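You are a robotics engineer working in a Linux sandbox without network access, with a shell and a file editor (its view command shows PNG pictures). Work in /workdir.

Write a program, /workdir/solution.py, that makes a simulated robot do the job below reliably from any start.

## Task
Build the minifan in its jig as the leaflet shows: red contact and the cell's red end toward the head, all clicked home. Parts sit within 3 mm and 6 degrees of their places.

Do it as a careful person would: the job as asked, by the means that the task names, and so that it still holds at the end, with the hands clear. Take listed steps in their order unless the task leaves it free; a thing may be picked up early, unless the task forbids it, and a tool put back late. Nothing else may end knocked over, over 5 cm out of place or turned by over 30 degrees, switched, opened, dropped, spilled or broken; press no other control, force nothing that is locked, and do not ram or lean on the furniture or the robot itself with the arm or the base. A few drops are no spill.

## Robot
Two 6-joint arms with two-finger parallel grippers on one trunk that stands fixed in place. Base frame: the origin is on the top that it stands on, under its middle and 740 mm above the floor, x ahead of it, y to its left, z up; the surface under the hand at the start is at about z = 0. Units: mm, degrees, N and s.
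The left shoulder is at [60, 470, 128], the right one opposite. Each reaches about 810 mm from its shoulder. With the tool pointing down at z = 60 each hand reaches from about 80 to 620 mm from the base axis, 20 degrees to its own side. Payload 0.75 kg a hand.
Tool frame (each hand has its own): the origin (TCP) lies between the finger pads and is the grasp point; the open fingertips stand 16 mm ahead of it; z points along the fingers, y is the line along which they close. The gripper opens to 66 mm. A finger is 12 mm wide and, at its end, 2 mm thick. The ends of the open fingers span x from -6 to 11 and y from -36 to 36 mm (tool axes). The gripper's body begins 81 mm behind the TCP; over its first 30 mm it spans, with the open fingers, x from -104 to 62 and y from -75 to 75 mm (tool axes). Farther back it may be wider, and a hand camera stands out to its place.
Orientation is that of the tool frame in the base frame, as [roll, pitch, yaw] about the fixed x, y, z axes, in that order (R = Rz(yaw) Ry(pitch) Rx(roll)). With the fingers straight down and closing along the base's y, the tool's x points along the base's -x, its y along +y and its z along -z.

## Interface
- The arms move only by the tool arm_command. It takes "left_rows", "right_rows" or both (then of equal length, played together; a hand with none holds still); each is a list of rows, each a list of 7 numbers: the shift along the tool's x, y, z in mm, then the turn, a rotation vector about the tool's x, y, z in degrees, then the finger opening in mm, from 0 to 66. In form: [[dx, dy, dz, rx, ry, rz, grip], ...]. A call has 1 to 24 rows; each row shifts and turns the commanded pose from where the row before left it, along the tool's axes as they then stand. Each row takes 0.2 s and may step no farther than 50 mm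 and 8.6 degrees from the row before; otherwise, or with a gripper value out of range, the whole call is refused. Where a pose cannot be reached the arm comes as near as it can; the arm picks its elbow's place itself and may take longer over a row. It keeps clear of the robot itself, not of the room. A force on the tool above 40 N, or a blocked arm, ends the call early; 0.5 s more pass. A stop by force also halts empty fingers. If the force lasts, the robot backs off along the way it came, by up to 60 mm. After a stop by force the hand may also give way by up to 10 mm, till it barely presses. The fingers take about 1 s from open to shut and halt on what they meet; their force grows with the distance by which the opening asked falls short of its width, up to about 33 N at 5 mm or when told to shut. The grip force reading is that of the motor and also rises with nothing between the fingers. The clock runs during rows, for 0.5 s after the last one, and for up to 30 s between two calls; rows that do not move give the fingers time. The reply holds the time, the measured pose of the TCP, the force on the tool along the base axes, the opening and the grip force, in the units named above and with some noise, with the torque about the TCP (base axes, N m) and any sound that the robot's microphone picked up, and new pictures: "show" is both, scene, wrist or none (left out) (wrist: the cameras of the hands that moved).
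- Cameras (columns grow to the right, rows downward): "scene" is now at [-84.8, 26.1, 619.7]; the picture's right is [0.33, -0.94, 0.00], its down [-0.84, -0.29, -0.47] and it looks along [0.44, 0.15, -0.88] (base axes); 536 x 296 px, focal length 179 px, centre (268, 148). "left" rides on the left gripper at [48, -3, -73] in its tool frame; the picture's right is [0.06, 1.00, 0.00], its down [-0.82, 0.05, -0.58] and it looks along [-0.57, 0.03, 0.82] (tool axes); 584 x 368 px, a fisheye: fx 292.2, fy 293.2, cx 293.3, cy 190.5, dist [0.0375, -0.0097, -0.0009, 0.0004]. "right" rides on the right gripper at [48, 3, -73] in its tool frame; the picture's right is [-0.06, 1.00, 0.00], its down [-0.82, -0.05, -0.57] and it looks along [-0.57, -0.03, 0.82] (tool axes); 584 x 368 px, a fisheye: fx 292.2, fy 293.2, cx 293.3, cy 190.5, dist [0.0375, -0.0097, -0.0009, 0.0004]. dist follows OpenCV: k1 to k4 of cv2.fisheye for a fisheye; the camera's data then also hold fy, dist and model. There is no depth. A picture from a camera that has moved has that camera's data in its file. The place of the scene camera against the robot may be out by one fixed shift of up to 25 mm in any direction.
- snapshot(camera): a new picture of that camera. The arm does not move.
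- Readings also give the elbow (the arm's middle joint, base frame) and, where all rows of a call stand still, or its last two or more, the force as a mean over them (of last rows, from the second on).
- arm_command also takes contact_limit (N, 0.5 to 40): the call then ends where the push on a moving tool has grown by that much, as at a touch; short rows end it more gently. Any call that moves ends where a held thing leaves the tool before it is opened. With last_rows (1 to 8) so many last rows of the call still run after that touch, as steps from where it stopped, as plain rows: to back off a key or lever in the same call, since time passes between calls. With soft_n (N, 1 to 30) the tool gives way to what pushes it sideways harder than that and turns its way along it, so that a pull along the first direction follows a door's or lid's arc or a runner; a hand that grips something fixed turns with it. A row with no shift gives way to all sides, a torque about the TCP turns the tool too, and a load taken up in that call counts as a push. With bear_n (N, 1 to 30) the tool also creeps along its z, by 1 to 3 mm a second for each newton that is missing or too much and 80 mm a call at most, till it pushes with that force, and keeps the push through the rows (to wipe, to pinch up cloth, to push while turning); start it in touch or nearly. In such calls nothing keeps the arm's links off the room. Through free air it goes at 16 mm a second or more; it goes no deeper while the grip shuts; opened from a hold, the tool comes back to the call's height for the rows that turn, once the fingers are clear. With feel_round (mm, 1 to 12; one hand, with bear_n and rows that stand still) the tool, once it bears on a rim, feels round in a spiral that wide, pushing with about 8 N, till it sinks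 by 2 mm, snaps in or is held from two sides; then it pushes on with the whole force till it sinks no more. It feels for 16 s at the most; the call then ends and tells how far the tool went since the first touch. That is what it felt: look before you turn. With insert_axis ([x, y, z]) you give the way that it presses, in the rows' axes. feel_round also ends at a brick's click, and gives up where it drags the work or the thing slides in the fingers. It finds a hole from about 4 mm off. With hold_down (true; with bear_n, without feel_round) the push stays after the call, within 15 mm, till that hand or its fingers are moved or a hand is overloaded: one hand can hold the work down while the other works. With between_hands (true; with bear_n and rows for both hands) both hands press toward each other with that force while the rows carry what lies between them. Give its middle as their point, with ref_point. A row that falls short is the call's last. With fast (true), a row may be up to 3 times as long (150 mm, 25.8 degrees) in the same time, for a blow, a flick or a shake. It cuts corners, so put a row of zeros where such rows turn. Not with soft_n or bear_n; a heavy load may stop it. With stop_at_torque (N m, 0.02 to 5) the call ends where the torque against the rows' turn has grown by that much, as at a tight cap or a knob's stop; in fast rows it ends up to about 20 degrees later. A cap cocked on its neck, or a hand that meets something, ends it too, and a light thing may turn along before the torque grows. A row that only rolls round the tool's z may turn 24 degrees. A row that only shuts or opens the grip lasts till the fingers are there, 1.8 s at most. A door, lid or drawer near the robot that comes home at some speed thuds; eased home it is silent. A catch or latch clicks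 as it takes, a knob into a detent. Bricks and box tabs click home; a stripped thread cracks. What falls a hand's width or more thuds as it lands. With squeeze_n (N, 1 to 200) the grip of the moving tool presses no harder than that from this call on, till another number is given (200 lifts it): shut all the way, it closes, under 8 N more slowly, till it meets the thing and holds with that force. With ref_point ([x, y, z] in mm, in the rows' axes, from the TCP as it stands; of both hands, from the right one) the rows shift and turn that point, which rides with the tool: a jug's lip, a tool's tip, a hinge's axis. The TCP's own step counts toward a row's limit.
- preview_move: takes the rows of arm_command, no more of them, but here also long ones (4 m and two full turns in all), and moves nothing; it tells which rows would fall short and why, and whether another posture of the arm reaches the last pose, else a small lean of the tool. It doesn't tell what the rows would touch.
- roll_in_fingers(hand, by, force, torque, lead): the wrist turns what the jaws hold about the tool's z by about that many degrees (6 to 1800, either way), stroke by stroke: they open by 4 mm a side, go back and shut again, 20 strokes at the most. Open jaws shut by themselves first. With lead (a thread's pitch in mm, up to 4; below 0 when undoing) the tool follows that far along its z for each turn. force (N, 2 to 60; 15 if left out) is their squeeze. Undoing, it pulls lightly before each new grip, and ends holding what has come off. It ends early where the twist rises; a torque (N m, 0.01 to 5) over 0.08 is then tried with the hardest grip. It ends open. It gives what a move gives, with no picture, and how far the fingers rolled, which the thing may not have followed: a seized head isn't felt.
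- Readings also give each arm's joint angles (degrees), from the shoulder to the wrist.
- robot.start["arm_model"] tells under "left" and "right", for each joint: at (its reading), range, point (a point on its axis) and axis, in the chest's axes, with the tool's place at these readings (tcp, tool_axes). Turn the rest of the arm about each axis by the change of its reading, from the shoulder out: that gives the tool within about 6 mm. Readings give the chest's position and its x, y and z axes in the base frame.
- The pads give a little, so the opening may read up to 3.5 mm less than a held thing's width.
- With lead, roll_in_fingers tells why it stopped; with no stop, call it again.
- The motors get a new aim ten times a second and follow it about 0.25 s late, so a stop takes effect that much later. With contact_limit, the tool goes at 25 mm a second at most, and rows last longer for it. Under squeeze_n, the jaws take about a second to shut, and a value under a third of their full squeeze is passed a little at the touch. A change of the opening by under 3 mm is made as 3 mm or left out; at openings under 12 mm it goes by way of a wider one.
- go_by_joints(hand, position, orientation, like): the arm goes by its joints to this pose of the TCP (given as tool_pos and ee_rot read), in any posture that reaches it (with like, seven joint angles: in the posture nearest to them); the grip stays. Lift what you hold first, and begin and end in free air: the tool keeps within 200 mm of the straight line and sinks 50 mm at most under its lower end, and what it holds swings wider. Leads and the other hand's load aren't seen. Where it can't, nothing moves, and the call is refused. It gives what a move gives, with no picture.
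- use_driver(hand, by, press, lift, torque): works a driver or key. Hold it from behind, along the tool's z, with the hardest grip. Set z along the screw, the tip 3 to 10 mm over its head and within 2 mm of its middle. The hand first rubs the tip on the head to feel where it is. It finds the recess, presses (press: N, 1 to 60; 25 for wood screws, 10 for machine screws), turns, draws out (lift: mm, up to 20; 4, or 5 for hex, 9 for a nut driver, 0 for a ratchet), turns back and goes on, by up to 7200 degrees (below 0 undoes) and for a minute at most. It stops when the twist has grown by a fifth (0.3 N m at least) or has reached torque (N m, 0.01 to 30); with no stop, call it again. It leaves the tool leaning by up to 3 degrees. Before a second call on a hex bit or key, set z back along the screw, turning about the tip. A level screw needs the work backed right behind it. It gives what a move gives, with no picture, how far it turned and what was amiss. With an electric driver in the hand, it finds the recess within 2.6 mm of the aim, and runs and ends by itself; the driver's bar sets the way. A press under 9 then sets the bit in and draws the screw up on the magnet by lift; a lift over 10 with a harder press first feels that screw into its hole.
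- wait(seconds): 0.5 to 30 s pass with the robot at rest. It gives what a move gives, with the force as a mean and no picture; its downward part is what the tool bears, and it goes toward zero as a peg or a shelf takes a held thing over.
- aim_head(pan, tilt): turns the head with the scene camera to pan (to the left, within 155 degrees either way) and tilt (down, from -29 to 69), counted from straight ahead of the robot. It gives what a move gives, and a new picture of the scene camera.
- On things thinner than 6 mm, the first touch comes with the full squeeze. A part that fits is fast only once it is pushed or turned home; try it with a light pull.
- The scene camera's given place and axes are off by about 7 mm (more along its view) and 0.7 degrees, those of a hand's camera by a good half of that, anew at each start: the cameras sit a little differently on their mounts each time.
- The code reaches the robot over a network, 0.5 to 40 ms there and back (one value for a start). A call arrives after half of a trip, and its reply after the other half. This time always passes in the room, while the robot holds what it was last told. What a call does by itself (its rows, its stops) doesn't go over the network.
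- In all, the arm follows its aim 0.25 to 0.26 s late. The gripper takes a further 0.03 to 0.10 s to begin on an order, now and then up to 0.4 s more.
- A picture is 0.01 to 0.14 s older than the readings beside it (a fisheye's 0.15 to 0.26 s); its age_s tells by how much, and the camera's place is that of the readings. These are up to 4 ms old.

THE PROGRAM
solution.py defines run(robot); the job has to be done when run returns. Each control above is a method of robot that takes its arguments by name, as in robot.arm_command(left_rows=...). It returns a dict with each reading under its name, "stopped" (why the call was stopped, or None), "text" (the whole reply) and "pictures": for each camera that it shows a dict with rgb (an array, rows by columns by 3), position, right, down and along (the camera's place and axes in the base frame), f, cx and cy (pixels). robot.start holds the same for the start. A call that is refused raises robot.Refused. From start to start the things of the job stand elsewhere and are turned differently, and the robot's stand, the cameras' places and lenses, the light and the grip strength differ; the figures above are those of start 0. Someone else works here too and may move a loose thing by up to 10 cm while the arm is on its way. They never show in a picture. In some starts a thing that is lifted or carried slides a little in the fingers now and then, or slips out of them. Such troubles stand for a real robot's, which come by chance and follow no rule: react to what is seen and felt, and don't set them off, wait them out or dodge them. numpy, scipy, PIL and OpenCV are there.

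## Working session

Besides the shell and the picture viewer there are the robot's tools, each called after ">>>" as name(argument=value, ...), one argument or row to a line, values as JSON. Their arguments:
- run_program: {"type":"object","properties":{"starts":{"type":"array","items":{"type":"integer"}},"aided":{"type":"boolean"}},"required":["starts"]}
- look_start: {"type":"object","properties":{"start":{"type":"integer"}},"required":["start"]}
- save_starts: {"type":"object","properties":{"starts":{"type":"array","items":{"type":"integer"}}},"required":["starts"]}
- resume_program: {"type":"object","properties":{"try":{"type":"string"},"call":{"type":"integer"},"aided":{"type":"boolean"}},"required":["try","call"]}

Start 0 reads:
t: 0.0
left_tool_pos: [443.3, 401.8, 230.7]
left_ee_rot: [179.7, -0.8, 179.9]
left_force: [-0.1, 0.2, -0.4]
left_moment: [-0.04, -0.01, 0.02]
left_finger_gap: 66.1
left_gripper_force: 0.0
left_joint angles: [10.2, 6.4, 0.0, 81.6, -0.1, 92.9, 10.0]
left_elbow: [151.1, 454.0, 420.0]
right_tool_pos: [289.2, -5.6, 228.4]
right_ee_rot: [-179.1, -0.4, -179.8]
right_force: [-0.5, -2.4, -0.1]
right_moment: [0.0, -0.01, 0.0]
right_finger_gap: 66.1
right_gripper_force: 0.0
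right_joint angles: [63.7, 42.0, 0.0, 25.0, 0.1, 114.0, 63.5]
right_elbow: [169.0, -249.9, 311.0]
chest position: [-0.2, 0.1, 128.1]
chest axes: [[1.0, 0.0, 0.0], [0.0, 1.0, 0.0], [0.0, 0.0, 1.0]]
head pan, tilt: [19.2, 62.2]
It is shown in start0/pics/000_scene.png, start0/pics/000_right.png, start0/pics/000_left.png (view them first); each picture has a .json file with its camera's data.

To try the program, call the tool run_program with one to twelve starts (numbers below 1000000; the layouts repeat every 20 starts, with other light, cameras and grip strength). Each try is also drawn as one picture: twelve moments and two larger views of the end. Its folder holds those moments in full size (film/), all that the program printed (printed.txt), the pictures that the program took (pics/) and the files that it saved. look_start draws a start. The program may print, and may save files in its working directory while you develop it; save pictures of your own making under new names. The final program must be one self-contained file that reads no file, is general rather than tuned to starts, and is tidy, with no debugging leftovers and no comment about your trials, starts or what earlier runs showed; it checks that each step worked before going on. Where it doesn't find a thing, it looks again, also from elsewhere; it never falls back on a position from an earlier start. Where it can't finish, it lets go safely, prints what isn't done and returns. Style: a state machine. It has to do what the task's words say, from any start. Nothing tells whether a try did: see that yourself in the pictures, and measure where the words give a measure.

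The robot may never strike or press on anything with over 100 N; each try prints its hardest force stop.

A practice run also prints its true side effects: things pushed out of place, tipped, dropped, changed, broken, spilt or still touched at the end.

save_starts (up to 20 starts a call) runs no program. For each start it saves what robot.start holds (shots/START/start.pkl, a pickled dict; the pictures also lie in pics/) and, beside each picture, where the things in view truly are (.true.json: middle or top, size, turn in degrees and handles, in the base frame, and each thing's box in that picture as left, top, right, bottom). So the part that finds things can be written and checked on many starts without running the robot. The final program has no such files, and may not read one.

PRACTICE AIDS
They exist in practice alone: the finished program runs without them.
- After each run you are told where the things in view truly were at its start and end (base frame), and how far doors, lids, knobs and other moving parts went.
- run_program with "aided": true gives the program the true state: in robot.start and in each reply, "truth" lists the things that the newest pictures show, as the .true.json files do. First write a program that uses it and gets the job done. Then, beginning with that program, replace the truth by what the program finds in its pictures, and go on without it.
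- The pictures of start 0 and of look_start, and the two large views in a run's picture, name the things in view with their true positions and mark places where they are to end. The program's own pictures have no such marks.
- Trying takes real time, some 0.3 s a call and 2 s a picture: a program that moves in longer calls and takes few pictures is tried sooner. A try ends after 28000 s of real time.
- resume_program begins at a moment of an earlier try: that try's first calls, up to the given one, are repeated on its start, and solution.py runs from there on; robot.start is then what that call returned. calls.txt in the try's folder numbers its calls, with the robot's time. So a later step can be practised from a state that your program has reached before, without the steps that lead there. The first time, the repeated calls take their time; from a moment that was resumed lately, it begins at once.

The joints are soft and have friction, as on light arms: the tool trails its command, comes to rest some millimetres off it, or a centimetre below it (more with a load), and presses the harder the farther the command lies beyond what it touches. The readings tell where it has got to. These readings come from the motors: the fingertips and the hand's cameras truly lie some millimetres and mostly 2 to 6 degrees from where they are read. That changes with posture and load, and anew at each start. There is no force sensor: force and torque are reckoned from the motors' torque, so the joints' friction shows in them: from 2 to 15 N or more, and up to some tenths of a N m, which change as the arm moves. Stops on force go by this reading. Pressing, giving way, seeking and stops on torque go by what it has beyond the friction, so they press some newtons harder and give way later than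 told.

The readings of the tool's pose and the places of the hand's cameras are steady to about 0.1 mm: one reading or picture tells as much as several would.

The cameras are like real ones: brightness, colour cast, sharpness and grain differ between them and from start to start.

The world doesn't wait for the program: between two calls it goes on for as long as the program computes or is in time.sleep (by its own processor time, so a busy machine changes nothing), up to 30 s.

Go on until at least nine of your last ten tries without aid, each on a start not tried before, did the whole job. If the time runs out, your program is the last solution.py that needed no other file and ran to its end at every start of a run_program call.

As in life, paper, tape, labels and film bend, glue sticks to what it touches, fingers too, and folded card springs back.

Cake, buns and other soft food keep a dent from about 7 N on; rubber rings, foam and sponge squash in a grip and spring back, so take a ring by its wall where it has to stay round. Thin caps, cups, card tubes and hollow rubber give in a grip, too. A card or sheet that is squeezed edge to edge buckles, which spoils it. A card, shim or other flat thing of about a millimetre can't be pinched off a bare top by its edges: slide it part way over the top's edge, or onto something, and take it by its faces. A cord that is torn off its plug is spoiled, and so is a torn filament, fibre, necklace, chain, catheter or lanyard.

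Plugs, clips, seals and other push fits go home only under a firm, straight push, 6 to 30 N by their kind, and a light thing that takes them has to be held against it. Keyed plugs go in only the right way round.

```bash
cd /workdir; ls -laR . | head -50; cat start0/pics/*.json; nproc; free -g; python3 -c "import cv2, scipy, numpy, sys; print(cv2.__version__, scipy.__version__, numpy.__version__, sys.version)"; pip list 2>/dev/null
```

```text
.:
total 16
drwxr-xr-x  4 agent agent 4096 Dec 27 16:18 .
drwxr-xr-x 22 root  root  4096 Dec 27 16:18 ..
drwxr-xr-x  2 agent agent 4096 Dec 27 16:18 pics
drwxr-xr-x  3 agent agent 4096 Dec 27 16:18 start0

./pics:
total 8
drwxr-xr-x 2 agent agent 4096 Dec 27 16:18 .
drwxr-xr-x 4 agent agent 4096 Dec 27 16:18 ..

./start0:
total 12
drwxr-xr-x 3 agent agent 4096 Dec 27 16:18 .
drwxr-xr-x 4 agent agent 4096 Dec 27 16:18 ..
drwxr-xr-x 2 agent agent 4096 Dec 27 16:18 pics

./start0/pics:
total 888
drwxr-xr-x 2 agent agent   4096 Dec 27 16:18 .
drwxr-xr-x 3 agent agent   4096 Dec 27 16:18 ..
-rw-r--r-- 1 agent agent    271 Jan  1  1970 000_left.json
-rw-r--r-- 1 agent agent 331567 Jan  1  1970 000_left.png
-rw-r--r-- 1 agent agent    273 Jan  1  1970 000_right.json
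-rw-r--r-- 1 agent agent 322837 Jan  1  1970 000_right.png
-rw-r--r-- 1 agent agent    193 Jan  1  1970 000_scene.json
-rw-r--r-- 1 agent agent 232802 Jan  1  1970 000_scene.png
{"position": [396.9, 399.1, 303.3], "right": [-0.0591, 0.9983, 0.0056], "down": [0.8244, 0.0458, 0.5642], "along": [0.5629, 0.038, -0.8256], "f": 292.2, "cx": 293.3, "cy": 190.5, "fy": 293.2, "dist": [0.0375, -0.0097, -0.0009, 0.0004], "model": "fisheye", "age_s": 0.219}{"position": [241.9, -0.5, 301.4], "right": [0.0552, 0.9984, -0.0154], "down": [0.8214, -0.0367, 0.5692], "along": [0.5676, -0.0441, -0.8221], "f": 292.2, "cx": 293.3, "cy": 190.5, "fy": 293.2, "dist": [0.0375, -0.0097, -0.0009, 0.0004], "model": "fisheye", "age_s": 0.233}{"position": [-84.8, 26.1, 619.7], "right": [0.3289, -0.9443, 0.0], "down": [-0.8353, -0.291, -0.4665], "along": [0.4405, 0.1534, -0.8845], "f": 178.9, "cx": 268.0, "cy": 148.0, "age_s": 0.048}2
               total        used        free      shared  buff/cache   available
Mem:               3           0           3           0           0           3
Swap:              0           0           0
4.12.0 1.16.1 2.3.5 3.13.15 (main, Aug  5 2026, 12:25:43) [GCC 15.3.0]
```

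View /workdir/start0/pics/000_scene.png

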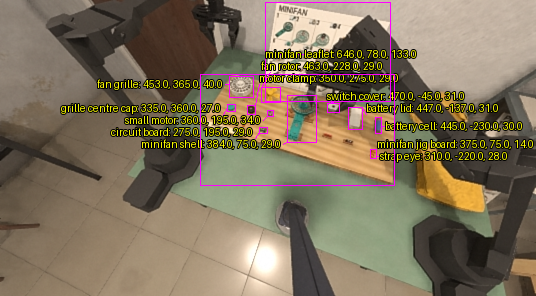

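View /workdir/start0/pics/000_right.png

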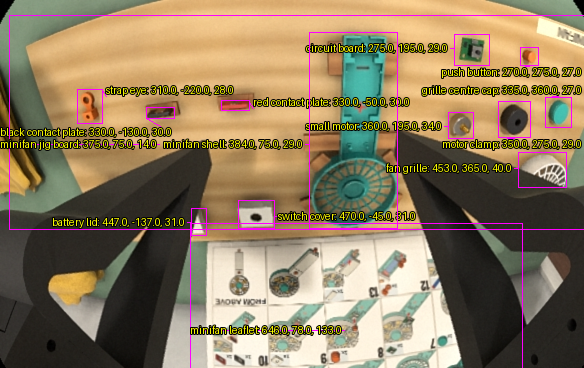

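View /workdir/start0/pics/000_left.png

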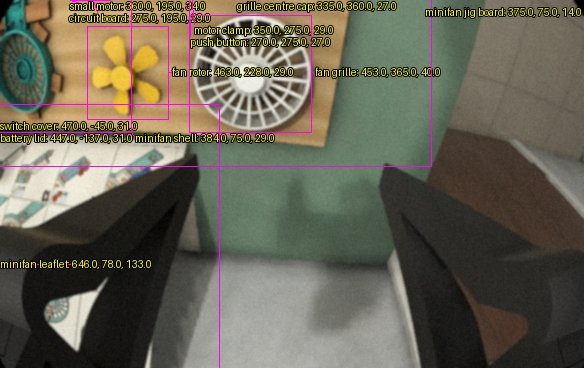

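>>> save_starts(
  starts=[0,1,2,3,4,5,6,7,8,9,10,11,12,13,14,15,16,17,18,19],
)

```text
shots/0: start.pkl, pics/000_scene.true.json, pics/000_right.true.json, pics/000_left.true.json
shots/1: start.pkl, pics/000_scene.true.json, pics/000_right.true.json, pics/000_left.true.json
shots/2: start.pkl, pics/000_scene.true.json, pics/000_right.true.json, pics/000_left.true.json
shots/3: start.pkl, pics/000_scene.true.json, pics/000_right.true.json, pics/000_left.true.json
shots/4: start.pkl, pics/000_scene.true.json, pics/000_right.true.json, pics/000_left.true.json
shots/5: start.pkl, pics/000_scene.true.json, pics/000_right.true.json, pics/000_left.true.json
shots/6: start.pkl, pics/000_scene.true.json, pics/000_right.true.json, pics/000_left.true.json
shots/7: start.pkl, pics/000_scene.true.json, pics/000_right.true.json, pics/000_left.true.json
shots/8: start.pkl, pics/000_scene.true.json, pics/000_right.true.json, pics/000_left.true.json
shots/9: start.pkl, pics/000_scene.true.json, pics/000_right.true.json, pics/000_left.true.json
shots/10: start.pkl, pics/000_scene.true.json, pics/000_right.true.json, pics/000_left.true.json
shots/11: start.pkl, pics/000_scene.true.json, pics/000_right.true.json, pics/000_left.true.json
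shots/12: start.pkl, pics/000_scene.true.json, pics/000_right.true.json, pics/000_left.true.json
shots/13: start.pkl, pics/000_scene.true.json, pics/000_right.true.json, pics/000_left.true.json
shots/14: start.pkl, pics/000_scene.true.json, pics/000_right.true.json, pics/000_left.true.json
shots/15: start.pkl, pics/000_scene.true.json, pics/000_right.true.json, pics/000_left.true.json
shots/16: start.pkl, pics/000_scene.true.json, pics/000_right.true.json, pics/000_left.true.json
shots/17: start.pkl, pics/000_scene.true.json, pics/000_right.true.json, pics/000_left.true.json
shots/18: start.pkl, pics/000_scene.true.json, pics/000_right.true.json, pics/000_left.true.json
shots/19: start.pkl, pics/000_scene.true.json, pics/000_right.true.json, pics/000_left.true.json
```

```bash
cd /workdir; ls shots/0 shots/0/pics; python3 -c "
import json
for c in ['scene','right','left']:
    d=json.load(open(f'shots/0/pics/000_{c}.true.json'))
    print(c)
    for t in (d if isinstance(d,list) else d.items()): print(t)
import pickle
s=pickle.load(open('shots/0/start.pkl','rb'))
for k,v in s.items():
    if k=='pictures':
        for c,p in v.items(): print(c,{a:(b if a!='rgb' else b.shape) for a,b in p.items()})
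    else: print(k,v)
"
```

```text
shots/0:
pics
start.pkl

shots/0/pics:
000_left.json
000_left.png
000_left.true.json
000_right.json
000_right.png
000_right.true.json
000_scene.json
000_scene.png
000_scene.true.json
scene
('time_s', 0.0)
('things', [{'name': 'small motor', 'centre': [360.0, 195.0, 34.0], 'size': [24.0, 24.0, 25.0], 'yaw': -90.0, 'tilt': 0, 'foot_top_z': [21.0, 46.0], 'box': [267, 110, 273, 116]}, {'name': 'circuit board', 'centre': [275.0, 195.0, 29.0], 'size': [28.0, 24.0, 15.0], 'yaw': -90.0, 'tilt': 0, 'foot_top_z': [21.0, 36.0], 'box': [259, 127, 267, 133]}, {'name': 'red contact plate', 'centre': [330.0, -50.0, 30.0], 'size': [26.0, 4.0, 17.0], 'yaw': -90.0, 'tilt': 0, 'foot_top_z': [21.0, 38.0]}, {'name': 'black contact plate', 'centre': [330.0, -130.0, 30.0], 'size': [26.0, 4.0, 17.0], 'yaw': -90.0, 'tilt': 0, 'foot_top_z': [21.0, 38.0]}, {'name': 'battery cell', 'centre': [445.0, -230.0, 30.0], 'size': [18.0, 65.0, 18.0], 'yaw': -90.0, 'tilt': 0, 'foot_top_z': [21.0, 39.0], 'box': [375, 117, 381, 133]}, {'name': 'strap eye', 'centre': [310.0, -220.0, 28.0], 'size': [16.0, 31.0, 13.0], 'yaw': -90.0, 'tilt': 0, 'foot_top_z': [21.0, 34.0], 'box': [370, 149, 376, 158]}, {'name': 'motor clamp', 'centre': [350.0, 275.0, 29.0], 'size': [35.0, 35.0, 15.0], 'yaw': -90.0, 'tilt': 0, 'foot_top_z': [21.0, 36.0], 'box': [247, 105, 255, 114]}, {'name': 'fan rotor', 'centre': [463.0, 228.0, 29.0], 'size': [83.0, 85.0, 15.0], 'yaw': -90.0, 'tilt': 0, 'foot_top_z': [21.0, 36.0], 'box': [261, 87, 280, 102]}, {'name': 'fan grille', 'centre': [453.0, 365.0, 40.0], 'size': [104.0, 104.0, 37.0], 'yaw': -90.0, 'tilt': 0, 'foot_top_z': [21.0, 58.0], 'box': [229, 76, 253, 97]}, {'name': 'grille centre cap', 'centre': [335.0, 360.0, 27.0], 'size': [32.0, 32.0, 12.0], 'yaw':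 -90.0, 'tilt': 0, 'foot_top_z': [21.0, 33.0], 'box': [227, 104, 235, 111]}, {'name': 'push button', 'centre': [270.0, 275.0, 27.0], 'size': [13.0, 13.0, 12.0], 'yaw': -90.0, 'tilt': 0, 'foot_top_z': [21.0, 33.0]}, {'name': 'switch cover', 'centre': [470.0, -45.0, 31.0], 'size': [40.0, 30.0, 20.0], 'yaw': -90.0, 'tilt': 0, 'foot_top_z': [21.0, 41.0], 'box': [327, 103, 339, 112]}, {'name': 'battery lid', 'centre': [447.0, -137.0, 31.0], 'size': [40.0, 94.0, 20.0], 'yaw': -90.0, 'tilt': 0, 'foot_top_z': [21.0, 41.0], 'box': [348, 107, 362, 129]}, {'name': 'minifan shell', 'centre': [384.0, 75.0, 29.0], 'size': [104.0, 230.0, 16.0], 'yaw': -90.0, 'tilt': 0, 'foot_top_z': [21.0, 37.0], 'box': [287, 95, 316, 142]}, {'name': 'minifan jig board', 'centre': [375.0, 75.0, 14.0], 'size': [740.0, 310.0, 28.0], 'yaw': -90.0, 'tilt': 0, 'foot_top_z': [0.0, 28.0], 'box': [200, 74, 394, 185]}, {'name': 'minifan leaflet', 'centre': [646.0, 78.0, 133.0], 'size': [420.0, 193.0, 265.0], 'yaw': -90.0, 'tilt': 0, 'foot_top_z': [0.0, 265.0], 'box': [265, 2, 390, 101]}])
right
('time_s', 0.0)
('things', [{'name': 'small motor', 'centre': [360.0, 195.0, 34.0], 'size': [24.0, 24.0, 25.0], 'yaw': -90.0, 'tilt': 0, 'foot_top_z': [21.0, 46.0], 'box': [448, 112, 473, 138]}, {'name': 'circuit board', 'centre': [275.0, 195.0, 29.0], 'size': [28.0, 24.0, 15.0], 'yaw': -90.0, 'tilt': 0, 'foot_top_z': [21.0, 36.0], 'box': [454, 34, 489, 65]}, {'name': 'red contact plate', 'centre': [330.0, -50.0, 30.0], 'size': [26.0, 4.0, 17.0], 'yaw': -90.0, 'tilt': 0, 'foot_top_z': [21.0, 38.0], 'box': [221, 100, 249, 110]}, {'name': 'black contact plate', 'centre': [330.0, -130.0, 30.0], 'size': [26.0, 4.0, 17.0], 'yaw': -90.0, 'tilt': 0, 'foot_top_z': [21.0, 38.0], 'box': [146, 107, 174, 118]}, {'name': 'battery cell',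 'centre': [445.0, -230.0, 30.0], 'size': [18.0, 65.0, 18.0], 'yaw': -90.0, 'tilt': 0, 'foot_top_z': [21.0, 39.0]}, {'name': 'strap eye', 'centre': [310.0, -220.0, 28.0], 'size': [16.0, 31.0, 13.0], 'yaw': -90.0, 'tilt': 0, 'foot_top_z': [21.0, 34.0], 'box': [77, 89, 102, 123]}, {'name': 'motor clamp', 'centre': [350.0, 275.0, 29.0], 'size': [35.0, 35.0, 15.0], 'yaw': -90.0, 'tilt': 0, 'foot_top_z': [21.0, 36.0], 'box': [498, 101, 530, 137]}, {'name': 'fan rotor', 'centre': [463.0, 228.0, 29.0], 'size': [83.0, 85.0, 15.0], 'yaw': -90.0, 'tilt': 0, 'foot_top_z': [21.0, 36.0]}, {'name': 'fan grille', 'centre': [453.0, 365.0, 40.0], 'size': [104.0, 104.0, 37.0], 'yaw': -90.0, 'tilt': 0, 'foot_top_z': [21.0, 58.0], 'box': [518, 152, 566, 187]}, {'name': 'grille centre cap', 'centre': [335.0, 360.0, 27.0], 'size': [32.0, 32.0, 12.0], 'yaw': -90.0, 'tilt': 0, 'foot_top_z': [21.0, 33.0], 'box': [545, 97, 571, 127]}, {'name': 'push button', 'centre': [270.0, 275.0, 27.0], 'size': [13.0, 13.0, 12.0], 'yaw': -90.0, 'tilt': 0, 'foot_top_z': [21.0, 33.0], 'box': [520, 47, 538, 65]}, {'name': 'switch cover', 'centre': [470.0, -45.0, 31.0], 'size': [40.0, 30.0, 20.0], 'yaw': -90.0, 'tilt': 0, 'foot_top_z': [21.0, 41.0], 'box': [238, 200, 274, 228]}, {'name': 'battery lid', 'centre': [447.0, -137.0, 31.0], 'size': [40.0, 94.0, 20.0], 'yaw': -90.0, 'tilt': 0, 'foot_top_z': [21.0, 41.0], 'box': [191, 208, 206, 235]}, {'name': 'minifan shell', 'centre': [384.0, 75.0, 29.0], 'size': [104.0, 230.0, 16.0], 'yaw': -90.0, 'tilt': 0, 'foot_top_z': [21.0, 37.0], 'box': [309, 32, 397, 228]}, {'name': 'minifan jig board', 'centre': [375.0, 75.0, 14.0], 'size': [740.0, 310.0, 28.0], 'yaw': -90.0, 'tilt': 0, 'foot_top_z': [0.0, 28.0], 'box': [9, 15, 628, 229]}, {'name': 'minifan leaflet', 'centre':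 [646.0, 78.0, 133.0], 'size': [420.0, 193.0, 265.0], 'yaw': -90.0, 'tilt': 0, 'foot_top_z': [0.0, 265.0], 'box': [190, 223, 522, 439]}])
left
('time_s', 0.0)
('things', [{'name': 'small motor', 'centre': [360.0, 195.0, 34.0], 'size': [24.0, 24.0, 25.0], 'yaw': -90.0, 'tilt': 0, 'foot_top_z': [21.0, 46.0], 'box': [70, -39, 110, 0]}, {'name': 'circuit board', 'centre': [275.0, 195.0, 29.0], 'size': [28.0, 24.0, 15.0], 'yaw': -90.0, 'tilt': 0, 'foot_top_z': [21.0, 36.0], 'box': [69, -121, 125, -75]}, {'name': 'red contact plate', 'centre': [330.0, -50.0, 30.0], 'size': [26.0, 4.0, 17.0], 'yaw': -90.0, 'tilt': 0, 'foot_top_z': [21.0, 38.0]}, {'name': 'black contact plate', 'centre': [330.0, -130.0, 30.0], 'size': [26.0, 4.0, 17.0], 'yaw': -90.0, 'tilt': 0, 'foot_top_z': [21.0, 38.0]}, {'name': 'battery cell', 'centre': [445.0, -230.0, 30.0], 'size': [18.0, 65.0, 18.0], 'yaw': -90.0, 'tilt': 0, 'foot_top_z': [21.0, 39.0]}, {'name': 'strap eye', 'centre': [310.0, -220.0, 28.0], 'size': [16.0, 31.0, 13.0], 'yaw': -90.0, 'tilt': 0, 'foot_top_z': [21.0, 34.0]}, {'name': 'motor clamp', 'centre': [350.0, 275.0, 29.0], 'size': [35.0, 35.0, 15.0], 'yaw': -90.0, 'tilt': 0, 'foot_top_z': [21.0, 36.0], 'box': [134, -65, 190, -15]}, {'name': 'fan rotor', 'centre': [463.0, 228.0, 29.0], 'size': [83.0, 85.0, 15.0], 'yaw': -90.0, 'tilt': 0, 'foot_top_z': [21.0, 36.0], 'box': [87, 26, 168, 119]}, {'name': 'fan grille', 'centre': [453.0, 365.0, 40.0], 'size': [104.0, 104.0, 37.0], 'yaw': -90.0, 'tilt': 0, 'foot_top_z': [21.0, 58.0], 'box': [189, 15, 311, 132]}, {'name': 'grille centre cap', 'centre': [335.0, 360.0, 27.0], 'size': [32.0, 32.0, 12.0], 'yaw': -90.0, 'tilt': 0, 'foot_top_z': [21.0, 33.0], 'box': [237, -77, 280, -38]}, {'name': 'push button', 'centre': [270.0, 275.0, 27.0], 'size':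 [13.0, 13.0, 12.0], 'yaw': -90.0, 'tilt': 0, 'foot_top_z': [21.0, 33.0], 'box': [156, -132, 186, -108]}, {'name': 'switch cover', 'centre': [470.0, -45.0, 31.0], 'size': [40.0, 30.0, 20.0], 'yaw': -90.0, 'tilt': 0, 'foot_top_z': [21.0, 41.0], 'box': [-42, 75, -7, 115]}, {'name': 'battery lid', 'centre': [447.0, -137.0, 31.0], 'size': [40.0, 94.0, 20.0], 'yaw': -90.0, 'tilt': 0, 'foot_top_z': [21.0, 41.0], 'box': [-43, 102, -38, 114]}, {'name': 'minifan shell', 'centre': [384.0, 75.0, 29.0], 'size': [104.0, 230.0, 16.0], 'yaw': -90.0, 'tilt': 0, 'foot_top_z': [21.0, 37.0], 'box': [-45, -127, 131, 132]}, {'name': 'minifan jig board', 'centre': [375.0, 75.0, 14.0], 'size': [740.0, 310.0, 28.0], 'yaw': -90.0, 'tilt': 0, 'foot_top_z': [0.0, 28.0], 'box': [-48, -146, 431, 166]}, {'name': 'minifan leaflet', 'centre': [646.0, 78.0, 133.0], 'size': [420.0, 193.0, 265.0], 'yaw': -90.0, 'tilt': 0, 'foot_top_z': [0.0, 265.0], 'box': [-46, 104, 219, 430]}])
stopped None
text t: 0.0
left_tool_pos: [443.3, 401.8, 230.7]
left_ee_rot: [179.7, -0.8, 179.9]
left_force: [-0.1, 0.2, -0.4]
left_moment: [-0.04, -0.01, 0.02]
left_finger_gap: 66.1
left_gripper_force: 0.0
left_joint angles: [10.2, 6.4, 0.0, 81.6, -0.1, 92.9, 10.0]
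left_elbow: [151.1, 454.0, 420.0]
right_tool_pos: [289.2, -5.6, 228.4]
right_ee_rot: [-179.1, -0.4, -179.8]
right_force: [-0.5, -2.4, -0.1]
right_moment: [0.0, -0.01, 0.0]
right_finger_gap: 66.1
right_gripper_force: 0.0
right_joint angles: [63.7, 42.0, 0.0, 25.0, 0.1, 114.0, 63.5]
right_elbow: [169.0, -249.9, 311.0]
chest position: [-0.2, 0.1, 128.1]
chest axes: [[1.0, 0.0, 0.0], [0.0, 1.0, 0.0], [0.0, 0.0, 1.0]]
head pan, tilt: [19.2, 62.2]
t 0.0
left_tool_pos [443.3, 401.8, 230.7]
left_ee_rot [179.7, -0.8, 179.9]
left_force [-0.1, 0.2, -0.4]
left_moment [-0.04, -0.01, 0.02]
left_finger_gap 66.1
left_gripper_force 0.0
left_joint angles [10.2, 6.4, 0.0, 81.6, -0.1, 92.9, 10.0]
left_elbow [151.1, 454.0, 420.0]
right_tool_pos [289.2, -5.6, 228.4]
right_ee_rot [-179.1, -0.4, -179.8]
right_force [-0.5, -2.4, -0.1]
right_moment [0.0, -0.01, 0.0]
right_finger_gap 66.1
right_gripper_force 0.0
right_joint angles [63.7, 42.0, 0.0, 25.0, 0.1, 114.0, 63.5]
right_elbow [169.0, -249.9, 311.0]
chest position [-0.2, 0.1, 128.1]
chest axes [[1.0, 0.0, 0.0], [0.0, 1.0, 0.0], [0.0, 0.0, 1.0]]
head pan, tilt [19.2, 62.2]
scene {'position': array([-84.8,  26.1, 619.7]), 'right': array([ 0.3289, -0.9443,  0.    ]), 'down': array([-0.8353, -0.291 , -0.4665]), 'along': array([ 0.4405,  0.1534, -0.8845]), 'f': 178.9, 'cx': 268.0, 'cy': 148.0, 'age_s': 0.048, 'rgb': (296, 536, 3)}
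right {'position': array([241.9,  -0.5, 301.4]), 'right': array([ 0.0552,  0.9984, -0.0154]), 'down': array([ 0.8214, -0.0367,  0.5692]), 'along': array([ 0.5676, -0.0441, -0.8221]), 'f': 292.2, 'cx': 293.3, 'cy': 190.5, 'fy': 293.2, 'dist': array([ 0.0375, -0.0097, -0.0009,  0.0004]), 'model': 'fisheye', 'age_s': 0.233, 'rgb': (368, 584, 3)}
left {'position': array([396.9, 399.1, 303.3]), 'right': array([-0.0591,  0.9983,  0.0056]), 'down': array([0.8244, 0.0458, 0.5642]), 'along': array([ 0.5629,  0.038 , -0.8256]), 'f': 292.2, 'cx': 293.3, 'cy': 190.5, 'fy': 293.2, 'dist': array([ 0.0375, -0.0097, -0.0009,  0.0004]), 'model': 'fisheye', 'age_s': 0.219, 'rgb': (368, 584, 3)}
arm_model {'left': {'at': [10.15, 6.37, 0.0, 81.6, -0.12, 92.87, 10.03], 'range': [[-175.0, 175.0], [-104.0, 70.0], [0.0, 0.0], [2.0, 178.0], [-175.0, 175.0], [-105.0, 126.0], [-175.0, 175.0]], 'point': [[60.0, 470.0, -48.0], [60.0, 470.0, 0.0], [60.0, 470.0, 0.0], [151.0, 453.7, 291.6], [347.8, 418.5, 298.7], [446.1, 400.8, 302.2], [444.7, 401.3, 197.5]], 'axis': [[0.0, 0.0, -1.0], [0.1763, 0.9843, 0.0], [0.0, 0.0, 0.0], [0.1763, 0.9843, 0.0], [-0.9837, 0.1762, -0.0355], [0.1762, 0.9843, 0.0021], [0.014, -0.0047, 0.9999]], 'slides': [False, False, False, False, False, False, False], 'tcp': [443.4, 401.8, 102.5], 'tool_axes': [[-0.9999, 0.0013, 0.0132], [0.0014, 1.0, 0.0047], [-0.0132, 0.0047, -0.9999]]}, 'right': {'at': [63.72, 42.04, 0.0, 24.95, 0.06, 114.0, 63.5], 'range': [[-175.0, 175.0], [-104.0, 70.0], [0.0, 0.0], [2.0, 178.0], [-175.0, 175.0], [-105.0, 126.0], [-175.0, 175.0]], 'point': [[60.0, -470.0, -48.0], [60.0, -470.0, 0.0], [60.0, -470.0, 0.0], [168.5, -250.2, 183.0], [250.0, -85.1, 261.2], [290.7, -2.6, 300.2], [289.9, -4.2, 195.5]], 'axis': [[0.0, 0.0, 1.0], [-0.8967, 0.4427, 0.0],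 [0.0, 0.0, 0.0], [-0.8967, 0.4427, 0.0], [0.4075, 0.8253, 0.3909], [-0.8968, 0.4423, 0.0009], [-0.0084, -0.0151, -0.9999]], 'slides': [False, False, False, False, False, False, False], 'tcp': [289.1, -5.6, 100.5], 'tool_axes': [[-1.0, -0.0034, 0.0077], [-0.0035, 0.9999, -0.0151], [-0.0076, -0.0151, -0.9999]]}}
```

```bash
cd /workdir; python3 -c "
import json,pickle
for s in range(20):
    d=json.load(open(f'shots/{s}/pics/000_scene.true.json'))
    st=pickle.load(open(f'shots/{s}/start.pkl','rb'))
    print(s, st['left_tool_pos'], st['right_tool_pos'], st['head pan, tilt'], st['chest position'], st['pictures']['scene']['position'], st['pictures']['right']['f'],st['pictures']['right']['cx'],st['pictures']['right']['cy'])
    print('   ',[(t['name'].split()[-1],t['centre'][:2],t['yaw']) for t in d['things']])
"
python3 -c "
import cv2,numpy as np
ims=[]
for s in range(6):
    r=[cv2.imread(f'shots/{s}/pics/000_{c}.png') for c in ['scene','right','left']]
    r[0]=cv2.copyMakeBorder(r[0],0,72,0,0,0)
    ims.append(np.hstack(r))
cv2.imwrite('pics/a.png',np.vstack(ims[:3]));cv2.imwrite('pics/b.png',np.vstack(ims[3:]))
"
```

```text
0 [443.3, 401.8, 230.7] [289.2, -5.6, 228.4] [19.2, 62.2] [-0.2, 0.1, 128.1] [-84.8  26.1 619.7] 292.2 293.3 190.5
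    [('motor', [360.0, 195.0], -90.0), ('board', [275.0, 195.0], -90.0), ('plate', [330.0, -50.0], -90.0), ('plate', [330.0, -130.0], -90.0), ('cell', [445.0, -230.0], -90.0), ('eye', [310.0, -220.0], -90.0), ('clamp', [350.0, 275.0], -90.0), ('rotor', [463.0, 228.0], -90.0), ('grille', [453.0, 365.0], -90.0), ('cap', [335.0, 360.0], -90.0), ('button', [270.0, 275.0], -90.0), ('cover', [470.0, -45.0], -90.0), ('lid', [447.0, -137.0], -90.0), ('shell', [384.0, 75.0], -90.0), ('board', [375.0, 75.0], -90.0), ('leaflet', [646.0, 78.0], -90.0)]
1 [378.1, 347.8, 230.4] [288.6, -16.8, 228.8] [-3.5, 59.7] [-0.0, -0.1, 127.9] [-76.4  -5.2 623.3] 292.2 293.3 190.5
    [('motor', [360.0, 195.0], -90.0), ('board', [275.0, 195.0], -90.0), ('plate', [330.0, -50.0], -90.0), ('plate', [330.0, -130.0], -90.0), ('cell', [445.0, -230.0], -90.0), ('eye', [310.0, -220.0], -90.0), ('clamp', [350.0, 275.0], -90.0), ('rotor', [463.0, 228.0], -90.0), ('grille', [453.0, 365.0], -90.0), ('cap', [335.0, 360.0], -90.0), ('button', [270.0, 275.0], -90.0), ('cover', [470.0, -45.0], -90.0), ('lid', [447.0, -137.0], -90.0), ('shell', [384.0, 75.0], -90.0), ('board', [375.0, 75.0], -90.0), ('leaflet', [640.0, 57.0], -90.0)]
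2 [349.9, 227.1, 230.7] [278.5, -76.1, 257.9] [-0.3, 54.3] [-0.0, -0.1, 128.0] [-6.790e+01 -5.000e-01  6.315e+02] 292.2 293.3 190.5
    [('motor', [360.0, 145.0], -90.0), ('board', [275.0, 145.0], -90.0), ('plate', [330.0, -100.0], -90.0), ('plate', [330.0, -180.0], -90.0), ('cell', [445.0, -280.0], -90.0), ('eye', [310.0, -270.0], -90.0), ('clamp', [350.0, 225.0], -90.0), ('rotor', [463.0, 178.0], -90.0), ('grille', [453.0, 315.0], -90.0), ('cap', [335.0, 310.0], -90.0), ('button', [270.0, 225.0], -90.0), ('cover', [470.0, -95.0], -90.0), ('lid', [447.0, -187.0], -90.0), ('shell', [384.0, 25.0], -90.0), ('board', [375.0, 25.0], -90.0), ('leaflet', [640.0, 25.0], -90.0)]
3 [331.5, 254.9, 256.9] [287.9, -16.6, 228.6] [4.8, 48.2] [-0.1, -0.0, 127.9] [-59.7   8.3 641.8] 292.2 293.3 190.5
    [('motor', [360.0, 195.0], -90.0), ('board', [275.0, 195.0], -90.0), ('plate', [330.0, -50.0], -90.0), ('plate', [330.0, -130.0], -90.0), ('cell', [445.0, -230.0], -90.0), ('eye', [310.0, -220.0], -90.0), ('clamp', [350.0, 275.0], -90.0), ('rotor', [463.0, 228.0], -90.0), ('grille', [453.0, 365.0], -90.0), ('cap', [335.0, 360.0], -90.0), ('button', [270.0, 275.0], -90.0), ('cover', [470.0, -45.0], -90.0), ('lid', [447.0, -137.0], -90.0), ('shell', [384.0, 75.0], -90.0), ('board', [375.0, 75.0], -90.0), ('leaflet', [640.0, 75.0], -90.0)]
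4 [299.9, 186.2, 252.3] [273.8, -91.4, 279.1] [3.4, 51.2] [-0.0, 0.1, 127.9] [-63.5   5.7 636.6] 292.2 293.3 190.5
    [('motor', [360.0, 145.0], -90.0), ('board', [275.0, 145.0], -90.0), ('plate', [330.0, -100.0], -90.0), ('plate', [330.0, -180.0], -90.0), ('cell', [445.0, -280.0], -90.0), ('eye', [310.0, -270.0], -90.0), ('clamp', [350.0, 225.0], -90.0), ('rotor', [463.0, 178.0], -90.0), ('grille', [453.0, 315.0], -90.0), ('cap', [335.0, 310.0], -90.0), ('button', [270.0, 225.0], -90.0), ('cover', [470.0, -95.0], -90.0), ('lid', [447.0, -187.0], -90.0), ('shell', [384.0, 25.0], -90.0), ('board', [375.0, 25.0], -90.0), ('leaflet', [640.0, 25.0], -90.0)]
5 [268.3, 230.2, 315.4] [347.1, -63.9, 229.1] [8.3, 52.1] [0.1, 0.0, 128.1] [-65.6  13.7 635.2] 292.2 293.3 190.5
    [('motor', [360.0, 195.0], -90.0), ('board', [275.0, 195.0], -90.0), ('plate', [330.0, -50.0], -90.0), ('plate', [330.0, -130.0], -90.0), ('cell', [445.0, -230.0], -90.0), ('eye', [310.0, -220.0], -90.0), ('clamp', [350.0, 275.0], -90.0), ('rotor', [463.0, 228.0], -90.0), ('grille', [453.0, 365.0], -90.0), ('cap', [335.0, 360.0], -90.0), ('button', [270.0, 275.0], -90.0), ('cover', [470.0, -45.0], -90.0), ('lid', [447.0, -137.0], -90.0), ('shell', [384.0, 75.0], -90.0), ('board', [375.0, 75.0], -90.0), ('leaflet', [640.0, 75.0], -90.0)]
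6 [347.8, 230.8, 230.1] [274.1, -89.4, 265.8] [10.6, 53.5] [0.2, -0.1, 128.0] [-68.3  17.1 632.9] 292.2 293.3 190.5
    [('motor', [360.0, 145.0], -90.0), ('board', [275.0, 145.0], -90.0), ('plate', [330.0, -100.0], -90.0), ('plate', [330.0, -180.0], -90.0), ('cell', [445.0, -280.0], -90.0), ('eye', [310.0, -270.0], -90.0), ('clamp', [350.0, 225.0], -90.0), ('rotor', [463.0, 178.0], -90.0), ('grille', [453.0, 315.0], -90.0), ('cap', [335.0, 310.0], -90.0), ('button', [270.0, 225.0], -90.0), ('cover', [470.0, -95.0], -90.0), ('lid', [447.0, -187.0], -90.0), ('shell', [384.0, 25.0], -90.0), ('board', [375.0, 25.0], -90.0), ('leaflet', [640.0, 25.0], -90.0)]
7 [306.8, 284.1, 268.7] [289.1, -7.2, 229.8] [24.0, 49.5] [0.0, 0.1, 128.0] [-69.6  40.2 639.5] 292.2 293.3 190.5
    [('motor', [360.0, 195.0], -90.0), ('board', [275.0, 195.0], -90.0), ('plate', [330.0, -50.0], -90.0), ('plate', [330.0, -130.0], -90.0), ('cell', [445.0, -230.0], -90.0), ('eye', [310.0, -220.0], -90.0), ('clamp', [350.0, 275.0], -90.0), ('rotor', [463.0, 228.0], -90.0), ('grille', [453.0, 365.0], -90.0), ('cap', [335.0, 360.0], -90.0), ('button', [270.0, 275.0], -90.0), ('cover', [470.0, -45.0], -90.0), ('lid', [447.0, -137.0], -90.0), ('shell', [384.0, 75.0], -90.0), ('board', [375.0, 75.0], -90.0), ('leaflet', [640.0, 75.0], -90.0)]
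8 [379.0, 256.3, 230.2] [350.5, -42.2, 228.5] [14.3, 60.0] [-0.1, 0.1, 127.9] [-79.4  20.5 622.8] 292.2 293.3 190.5
    [('motor', [360.0, 195.0], -90.0), ('board', [275.0, 195.0], -90.0), ('plate', [330.0, -50.0], -90.0), ('plate', [330.0, -130.0], -90.0), ('cell', [445.0, -230.0], -90.0), ('eye', [310.0, -220.0], -90.0), ('clamp', [350.0, 275.0], -90.0), ('rotor', [463.0, 228.0], -90.0), ('grille', [453.0, 365.0], -90.0), ('cap', [335.0, 360.0], -90.0), ('button', [270.0, 275.0], -90.0), ('cover', [470.0, -45.0], -90.0), ('lid', [447.0, -137.0], -90.0), ('shell', [384.0, 75.0], -90.0), ('board', [375.0, 75.0], -90.0), ('leaflet', [640.0, 75.0], -90.0)]
9 [323.8, 264.8, 280.3] [283.4, -54.6, 267.3] [12.2, 47.7] [0.1, -0.1, 128.0] [-60.9  21.4 642.7] 292.2 293.3 190.5
    [('motor', [360.0, 195.0], -90.0), ('board', [275.0, 195.0], -90.0), ('plate', [330.0, -50.0], -90.0), ('plate', [330.0, -130.0], -90.0), ('cell', [445.0, -230.0], -90.0), ('eye', [310.0, -220.0], -90.0), ('clamp', [350.0, 275.0], -90.0), ('rotor', [463.0, 228.0], -90.0), ('grille', [453.0, 365.0], -90.0), ('cap', [335.0, 360.0], -90.0), ('button', [270.0, 275.0], -90.0), ('cover', [470.0, -45.0], -90.0), ('lid', [447.0, -137.0], -90.0), ('shell', [384.0, 75.0], -90.0), ('board', [375.0, 75.0], -90.0), ('leaflet', [640.0, 75.0], -90.0)]
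10 [347.2, 232.9, 230.4] [287.8, -20.2, 228.5] [2.9, 42.5] [0.0, 0.1, 127.9] [-52.5   5.4 652.3] 292.2 293.3 190.5
    [('motor', [360.0, 195.0], -90.0), ('board', [275.0, 195.0], -90.0), ('plate', [330.0, -50.0], -90.0), ('plate', [330.0, -130.0], -90.0), ('cell', [445.0, -230.0], -90.0), ('eye', [310.0, -220.0], -90.0), ('clamp', [350.0, 275.0], -90.0), ('rotor', [463.0, 228.0], -90.0), ('grille', [453.0, 365.0], -90.0), ('cap', [335.0, 360.0], -90.0), ('button', [270.0, 275.0], -90.0), ('cover', [470.0, -45.0], -90.0), ('lid', [447.0, -137.0], -90.0), ('shell', [384.0, 75.0], -90.0), ('board', [375.0, 75.0], -90.0), ('leaflet', [640.0, 75.0], -90.0)]
11 [314.2, 276.1, 277.2] [347.1, -63.8, 228.7] [17.6, 61.1] [-0.0, 0.2, 128.1] [-82.5  24.6 621.2] 292.2 293.3 190.5
    [('motor', [360.0, 195.0], -90.0), ('board', [275.0, 195.0], -90.0), ('plate', [330.0, -50.0], -90.0), ('plate', [330.0, -130.0], -90.0), ('cell', [445.0, -230.0], -90.0), ('eye', [310.0, -220.0], -90.0), ('clamp', [350.0, 275.0], -90.0), ('rotor', [463.0, 228.0], -90.0), ('grille', [453.0, 365.0], -90.0), ('cap', [335.0, 360.0], -90.0), ('button', [270.0, 275.0], -90.0), ('cover', [470.0, -45.0], -90.0), ('lid', [447.0, -137.0], -90.0), ('shell', [384.0, 75.0], -90.0), ('board', [375.0, 75.0], -90.0), ('leaflet', [640.0, 75.0], -90.0)]
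12 [290.6, 200.9, 273.2] [344.2, -76.7, 228.9] [16.7, 58.4] [0.1, -0.2, 127.9] [-77.8  24.7 625.2] 292.2 293.3 190.5
    [('motor', [360.0, 195.0], -90.0), ('board', [275.0, 195.0], -90.0), ('plate', [330.0, -50.0], -90.0), ('plate', [330.0, -130.0], -90.0), ('cell', [445.0, -230.0], -90.0), ('eye', [310.0, -220.0], -90.0), ('clamp', [350.0, 275.0], -90.0), ('rotor', [463.0, 228.0], -90.0), ('grille', [453.0, 365.0], -90.0), ('cap', [335.0, 360.0], -90.0), ('button', [270.0, 275.0], -90.0), ('cover', [470.0, -45.0], -90.0), ('lid', [447.0, -137.0], -90.0), ('shell', [384.0, 75.0], -90.0), ('board', [375.0, 75.0], -90.0), ('leaflet', [640.0, 75.0], -90.0)]
13 [289.3, 203.5, 307.6] [351.0, -36.1, 228.1] [-1.5, 44.3] [-0.0, -0.0, 128.2] [-54.4  -2.7 648.9] 292.2 293.3 190.5
    [('motor', [360.0, 195.0], -90.0), ('board', [275.0, 195.0], -90.0), ('plate', [330.0, -50.0], -90.0), ('plate', [330.0, -130.0], -90.0), ('cell', [445.0, -230.0], -90.0), ('eye', [310.0, -220.0], -90.0), ('clamp', [350.0, 275.0], -90.0), ('rotor', [463.0, 228.0], -90.0), ('grille', [453.0, 365.0], -90.0), ('cap', [335.0, 360.0], -90.0), ('button', [270.0, 275.0], -90.0), ('cover', [470.0, -45.0], -90.0), ('lid', [447.0, -137.0], -90.0), ('shell', [384.0, 75.0], -90.0), ('board', [375.0, 75.0], -90.0), ('leaflet', [640.0, 75.0], -90.0)]
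14 [315.6, 274.9, 327.0] [288.7, -6.4, 228.2] [16.0, 52.7] [-0.1, 0.0, 128.1] [-69.1  26.  634.2] 292.2 293.3 190.5
    [('motor', [360.0, 195.0], -90.0), ('board', [275.0, 195.0], -90.0), ('plate', [330.0, -50.0], -90.0), ('plate', [330.0, -130.0], -90.0), ('cell', [445.0, -230.0], -90.0), ('eye', [310.0, -220.0], -90.0), ('clamp', [350.0, 275.0], -90.0), ('rotor', [463.0, 228.0], -90.0), ('grille', [453.0, 365.0], -90.0), ('cap', [335.0, 360.0], -90.0), ('button', [270.0, 275.0], -90.0), ('cover', [470.0, -45.0], -90.0), ('lid', [447.0, -137.0], -90.0), ('shell', [384.0, 75.0], -90.0), ('board', [375.0, 75.0], -90.0), ('leaflet', [640.0, 75.0], -90.0)]
15 [335.7, 248.6, 270.6] [348.5, -55.8, 228.4] [21.7, 45.2] [0.2, -0.0, 128.1] [-62.9  38.7 647.2] 292.2 293.3 190.5
    [('motor', [360.0, 195.0], -90.0), ('board', [275.0, 195.0], -90.0), ('plate', [330.0, -50.0], -90.0), ('plate', [330.0, -130.0], -90.0), ('cell', [445.0, -230.0], -90.0), ('eye', [310.0, -220.0], -90.0), ('clamp', [350.0, 275.0], -90.0), ('rotor', [463.0, 228.0], -90.0), ('grille', [453.0, 365.0], -90.0), ('cap', [335.0, 360.0], -90.0), ('button', [270.0, 275.0], -90.0), ('cover', [470.0, -45.0], -90.0), ('lid', [447.0, -137.0], -90.0), ('shell', [384.0, 75.0], -90.0), ('board', [375.0, 75.0], -90.0), ('leaflet', [640.0, 75.0], -90.0)]
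16 [394.4, 346.7, 269.7] [345.4, -73.1, 228.6] [7.1, 51.2] [0.0, 0.1, 128.1] [-64.2  12.  636.6] 292.2 293.3 190.5
    [('motor', [360.0, 195.0], -90.0), ('board', [275.0, 195.0], -90.0), ('plate', [330.0, -50.0], -90.0), ('plate', [330.0, -130.0], -90.0), ('cell', [445.0, -230.0], -90.0), ('eye', [310.0, -220.0], -90.0), ('clamp', [350.0, 275.0], -90.0), ('rotor', [463.0, 228.0], -90.0), ('grille', [453.0, 365.0], -90.0), ('cap', [335.0, 360.0], -90.0), ('button', [270.0, 275.0], -90.0), ('cover', [470.0, -45.0], -90.0), ('lid', [447.0, -137.0], -90.0), ('shell', [384.0, 75.0], -90.0), ('board', [375.0, 75.0], -90.0), ('leaflet', [640.0, 75.0], -90.0)]
17 [270.3, 229.1, 320.2] [287.8, -19.2, 228.2] [2.2, 53.5] [0.1, 0.0, 128.2] [-66.7   3.5 632.8] 292.2 293.3 190.5
    [('motor', [360.0, 195.0], -90.0), ('board', [275.0, 195.0], -90.0), ('plate', [330.0, -50.0], -90.0), ('plate', [330.0, -130.0], -90.0), ('cell', [445.0, -230.0], -90.0), ('eye', [310.0, -220.0], -90.0), ('clamp', [350.0, 275.0], -90.0), ('rotor', [463.0, 228.0], -90.0), ('grille', [453.0, 365.0], -90.0), ('cap', [335.0, 360.0], -90.0), ('button', [270.0, 275.0], -90.0), ('cover', [470.0, -45.0], -90.0), ('lid', [447.0, -137.0], -90.0), ('shell', [384.0, 75.0], -90.0), ('board', [375.0, 75.0], -90.0), ('leaflet', [640.0, 75.0], -90.0)]
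18 [316.1, 274.5, 314.6] [287.6, -31.5, 252.4] [21.5, 53.8] [0.2, -0.1, 128.0] [-73.5  34.  632.4] 292.2 293.3 190.5
    [('motor', [360.0, 195.0], -90.0), ('board', [275.0, 195.0], -90.0), ('plate', [330.0, -50.0], -90.0), ('plate', [330.0, -130.0], -90.0), ('cell', [445.0, -230.0], -90.0), ('eye', [310.0, -220.0], -90.0), ('clamp', [350.0, 275.0], -90.0), ('rotor', [463.0, 228.0], -90.0), ('grille', [453.0, 365.0], -90.0), ('cap', [335.0, 360.0], -90.0), ('button', [270.0, 275.0], -90.0), ('cover', [470.0, -45.0], -90.0), ('lid', [447.0, -137.0], -90.0), ('shell', [384.0, 75.0], -90.0), ('board', [375.0, 75.0], -90.0), ('leaflet', [640.0, 75.0], -90.0)]
19 [316.6, 273.7, 304.1] [348.7, -56.0, 228.4] [18.9, 54.5] [-0.1, 0.0, 128.1] [-73.1  29.7 631.3] 292.2 293.3 190.5
    [('motor', [360.0, 195.0], -90.0), ('board', [275.0, 195.0], -90.0), ('plate', [330.0, -50.0], -90.0), ('plate', [330.0, -130.0], -90.0), ('cell', [445.0, -230.0], -90.0), ('eye', [310.0, -220.0], -90.0), ('clamp', [350.0, 275.0], -90.0), ('rotor', [463.0, 228.0], -90.0), ('grille', [453.0, 365.0], -90.0), ('cap', [335.0, 360.0], -90.0), ('button', [270.0, 275.0], -90.0), ('cover', [470.0, -45.0], -90.0), ('lid', [447.0, -137.0], -90.0), ('shell', [384.0, 75.0], -90.0), ('board', [375.0, 75.0], -90.0), ('leaflet', [640.0, 75.0], -90.0)]
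```

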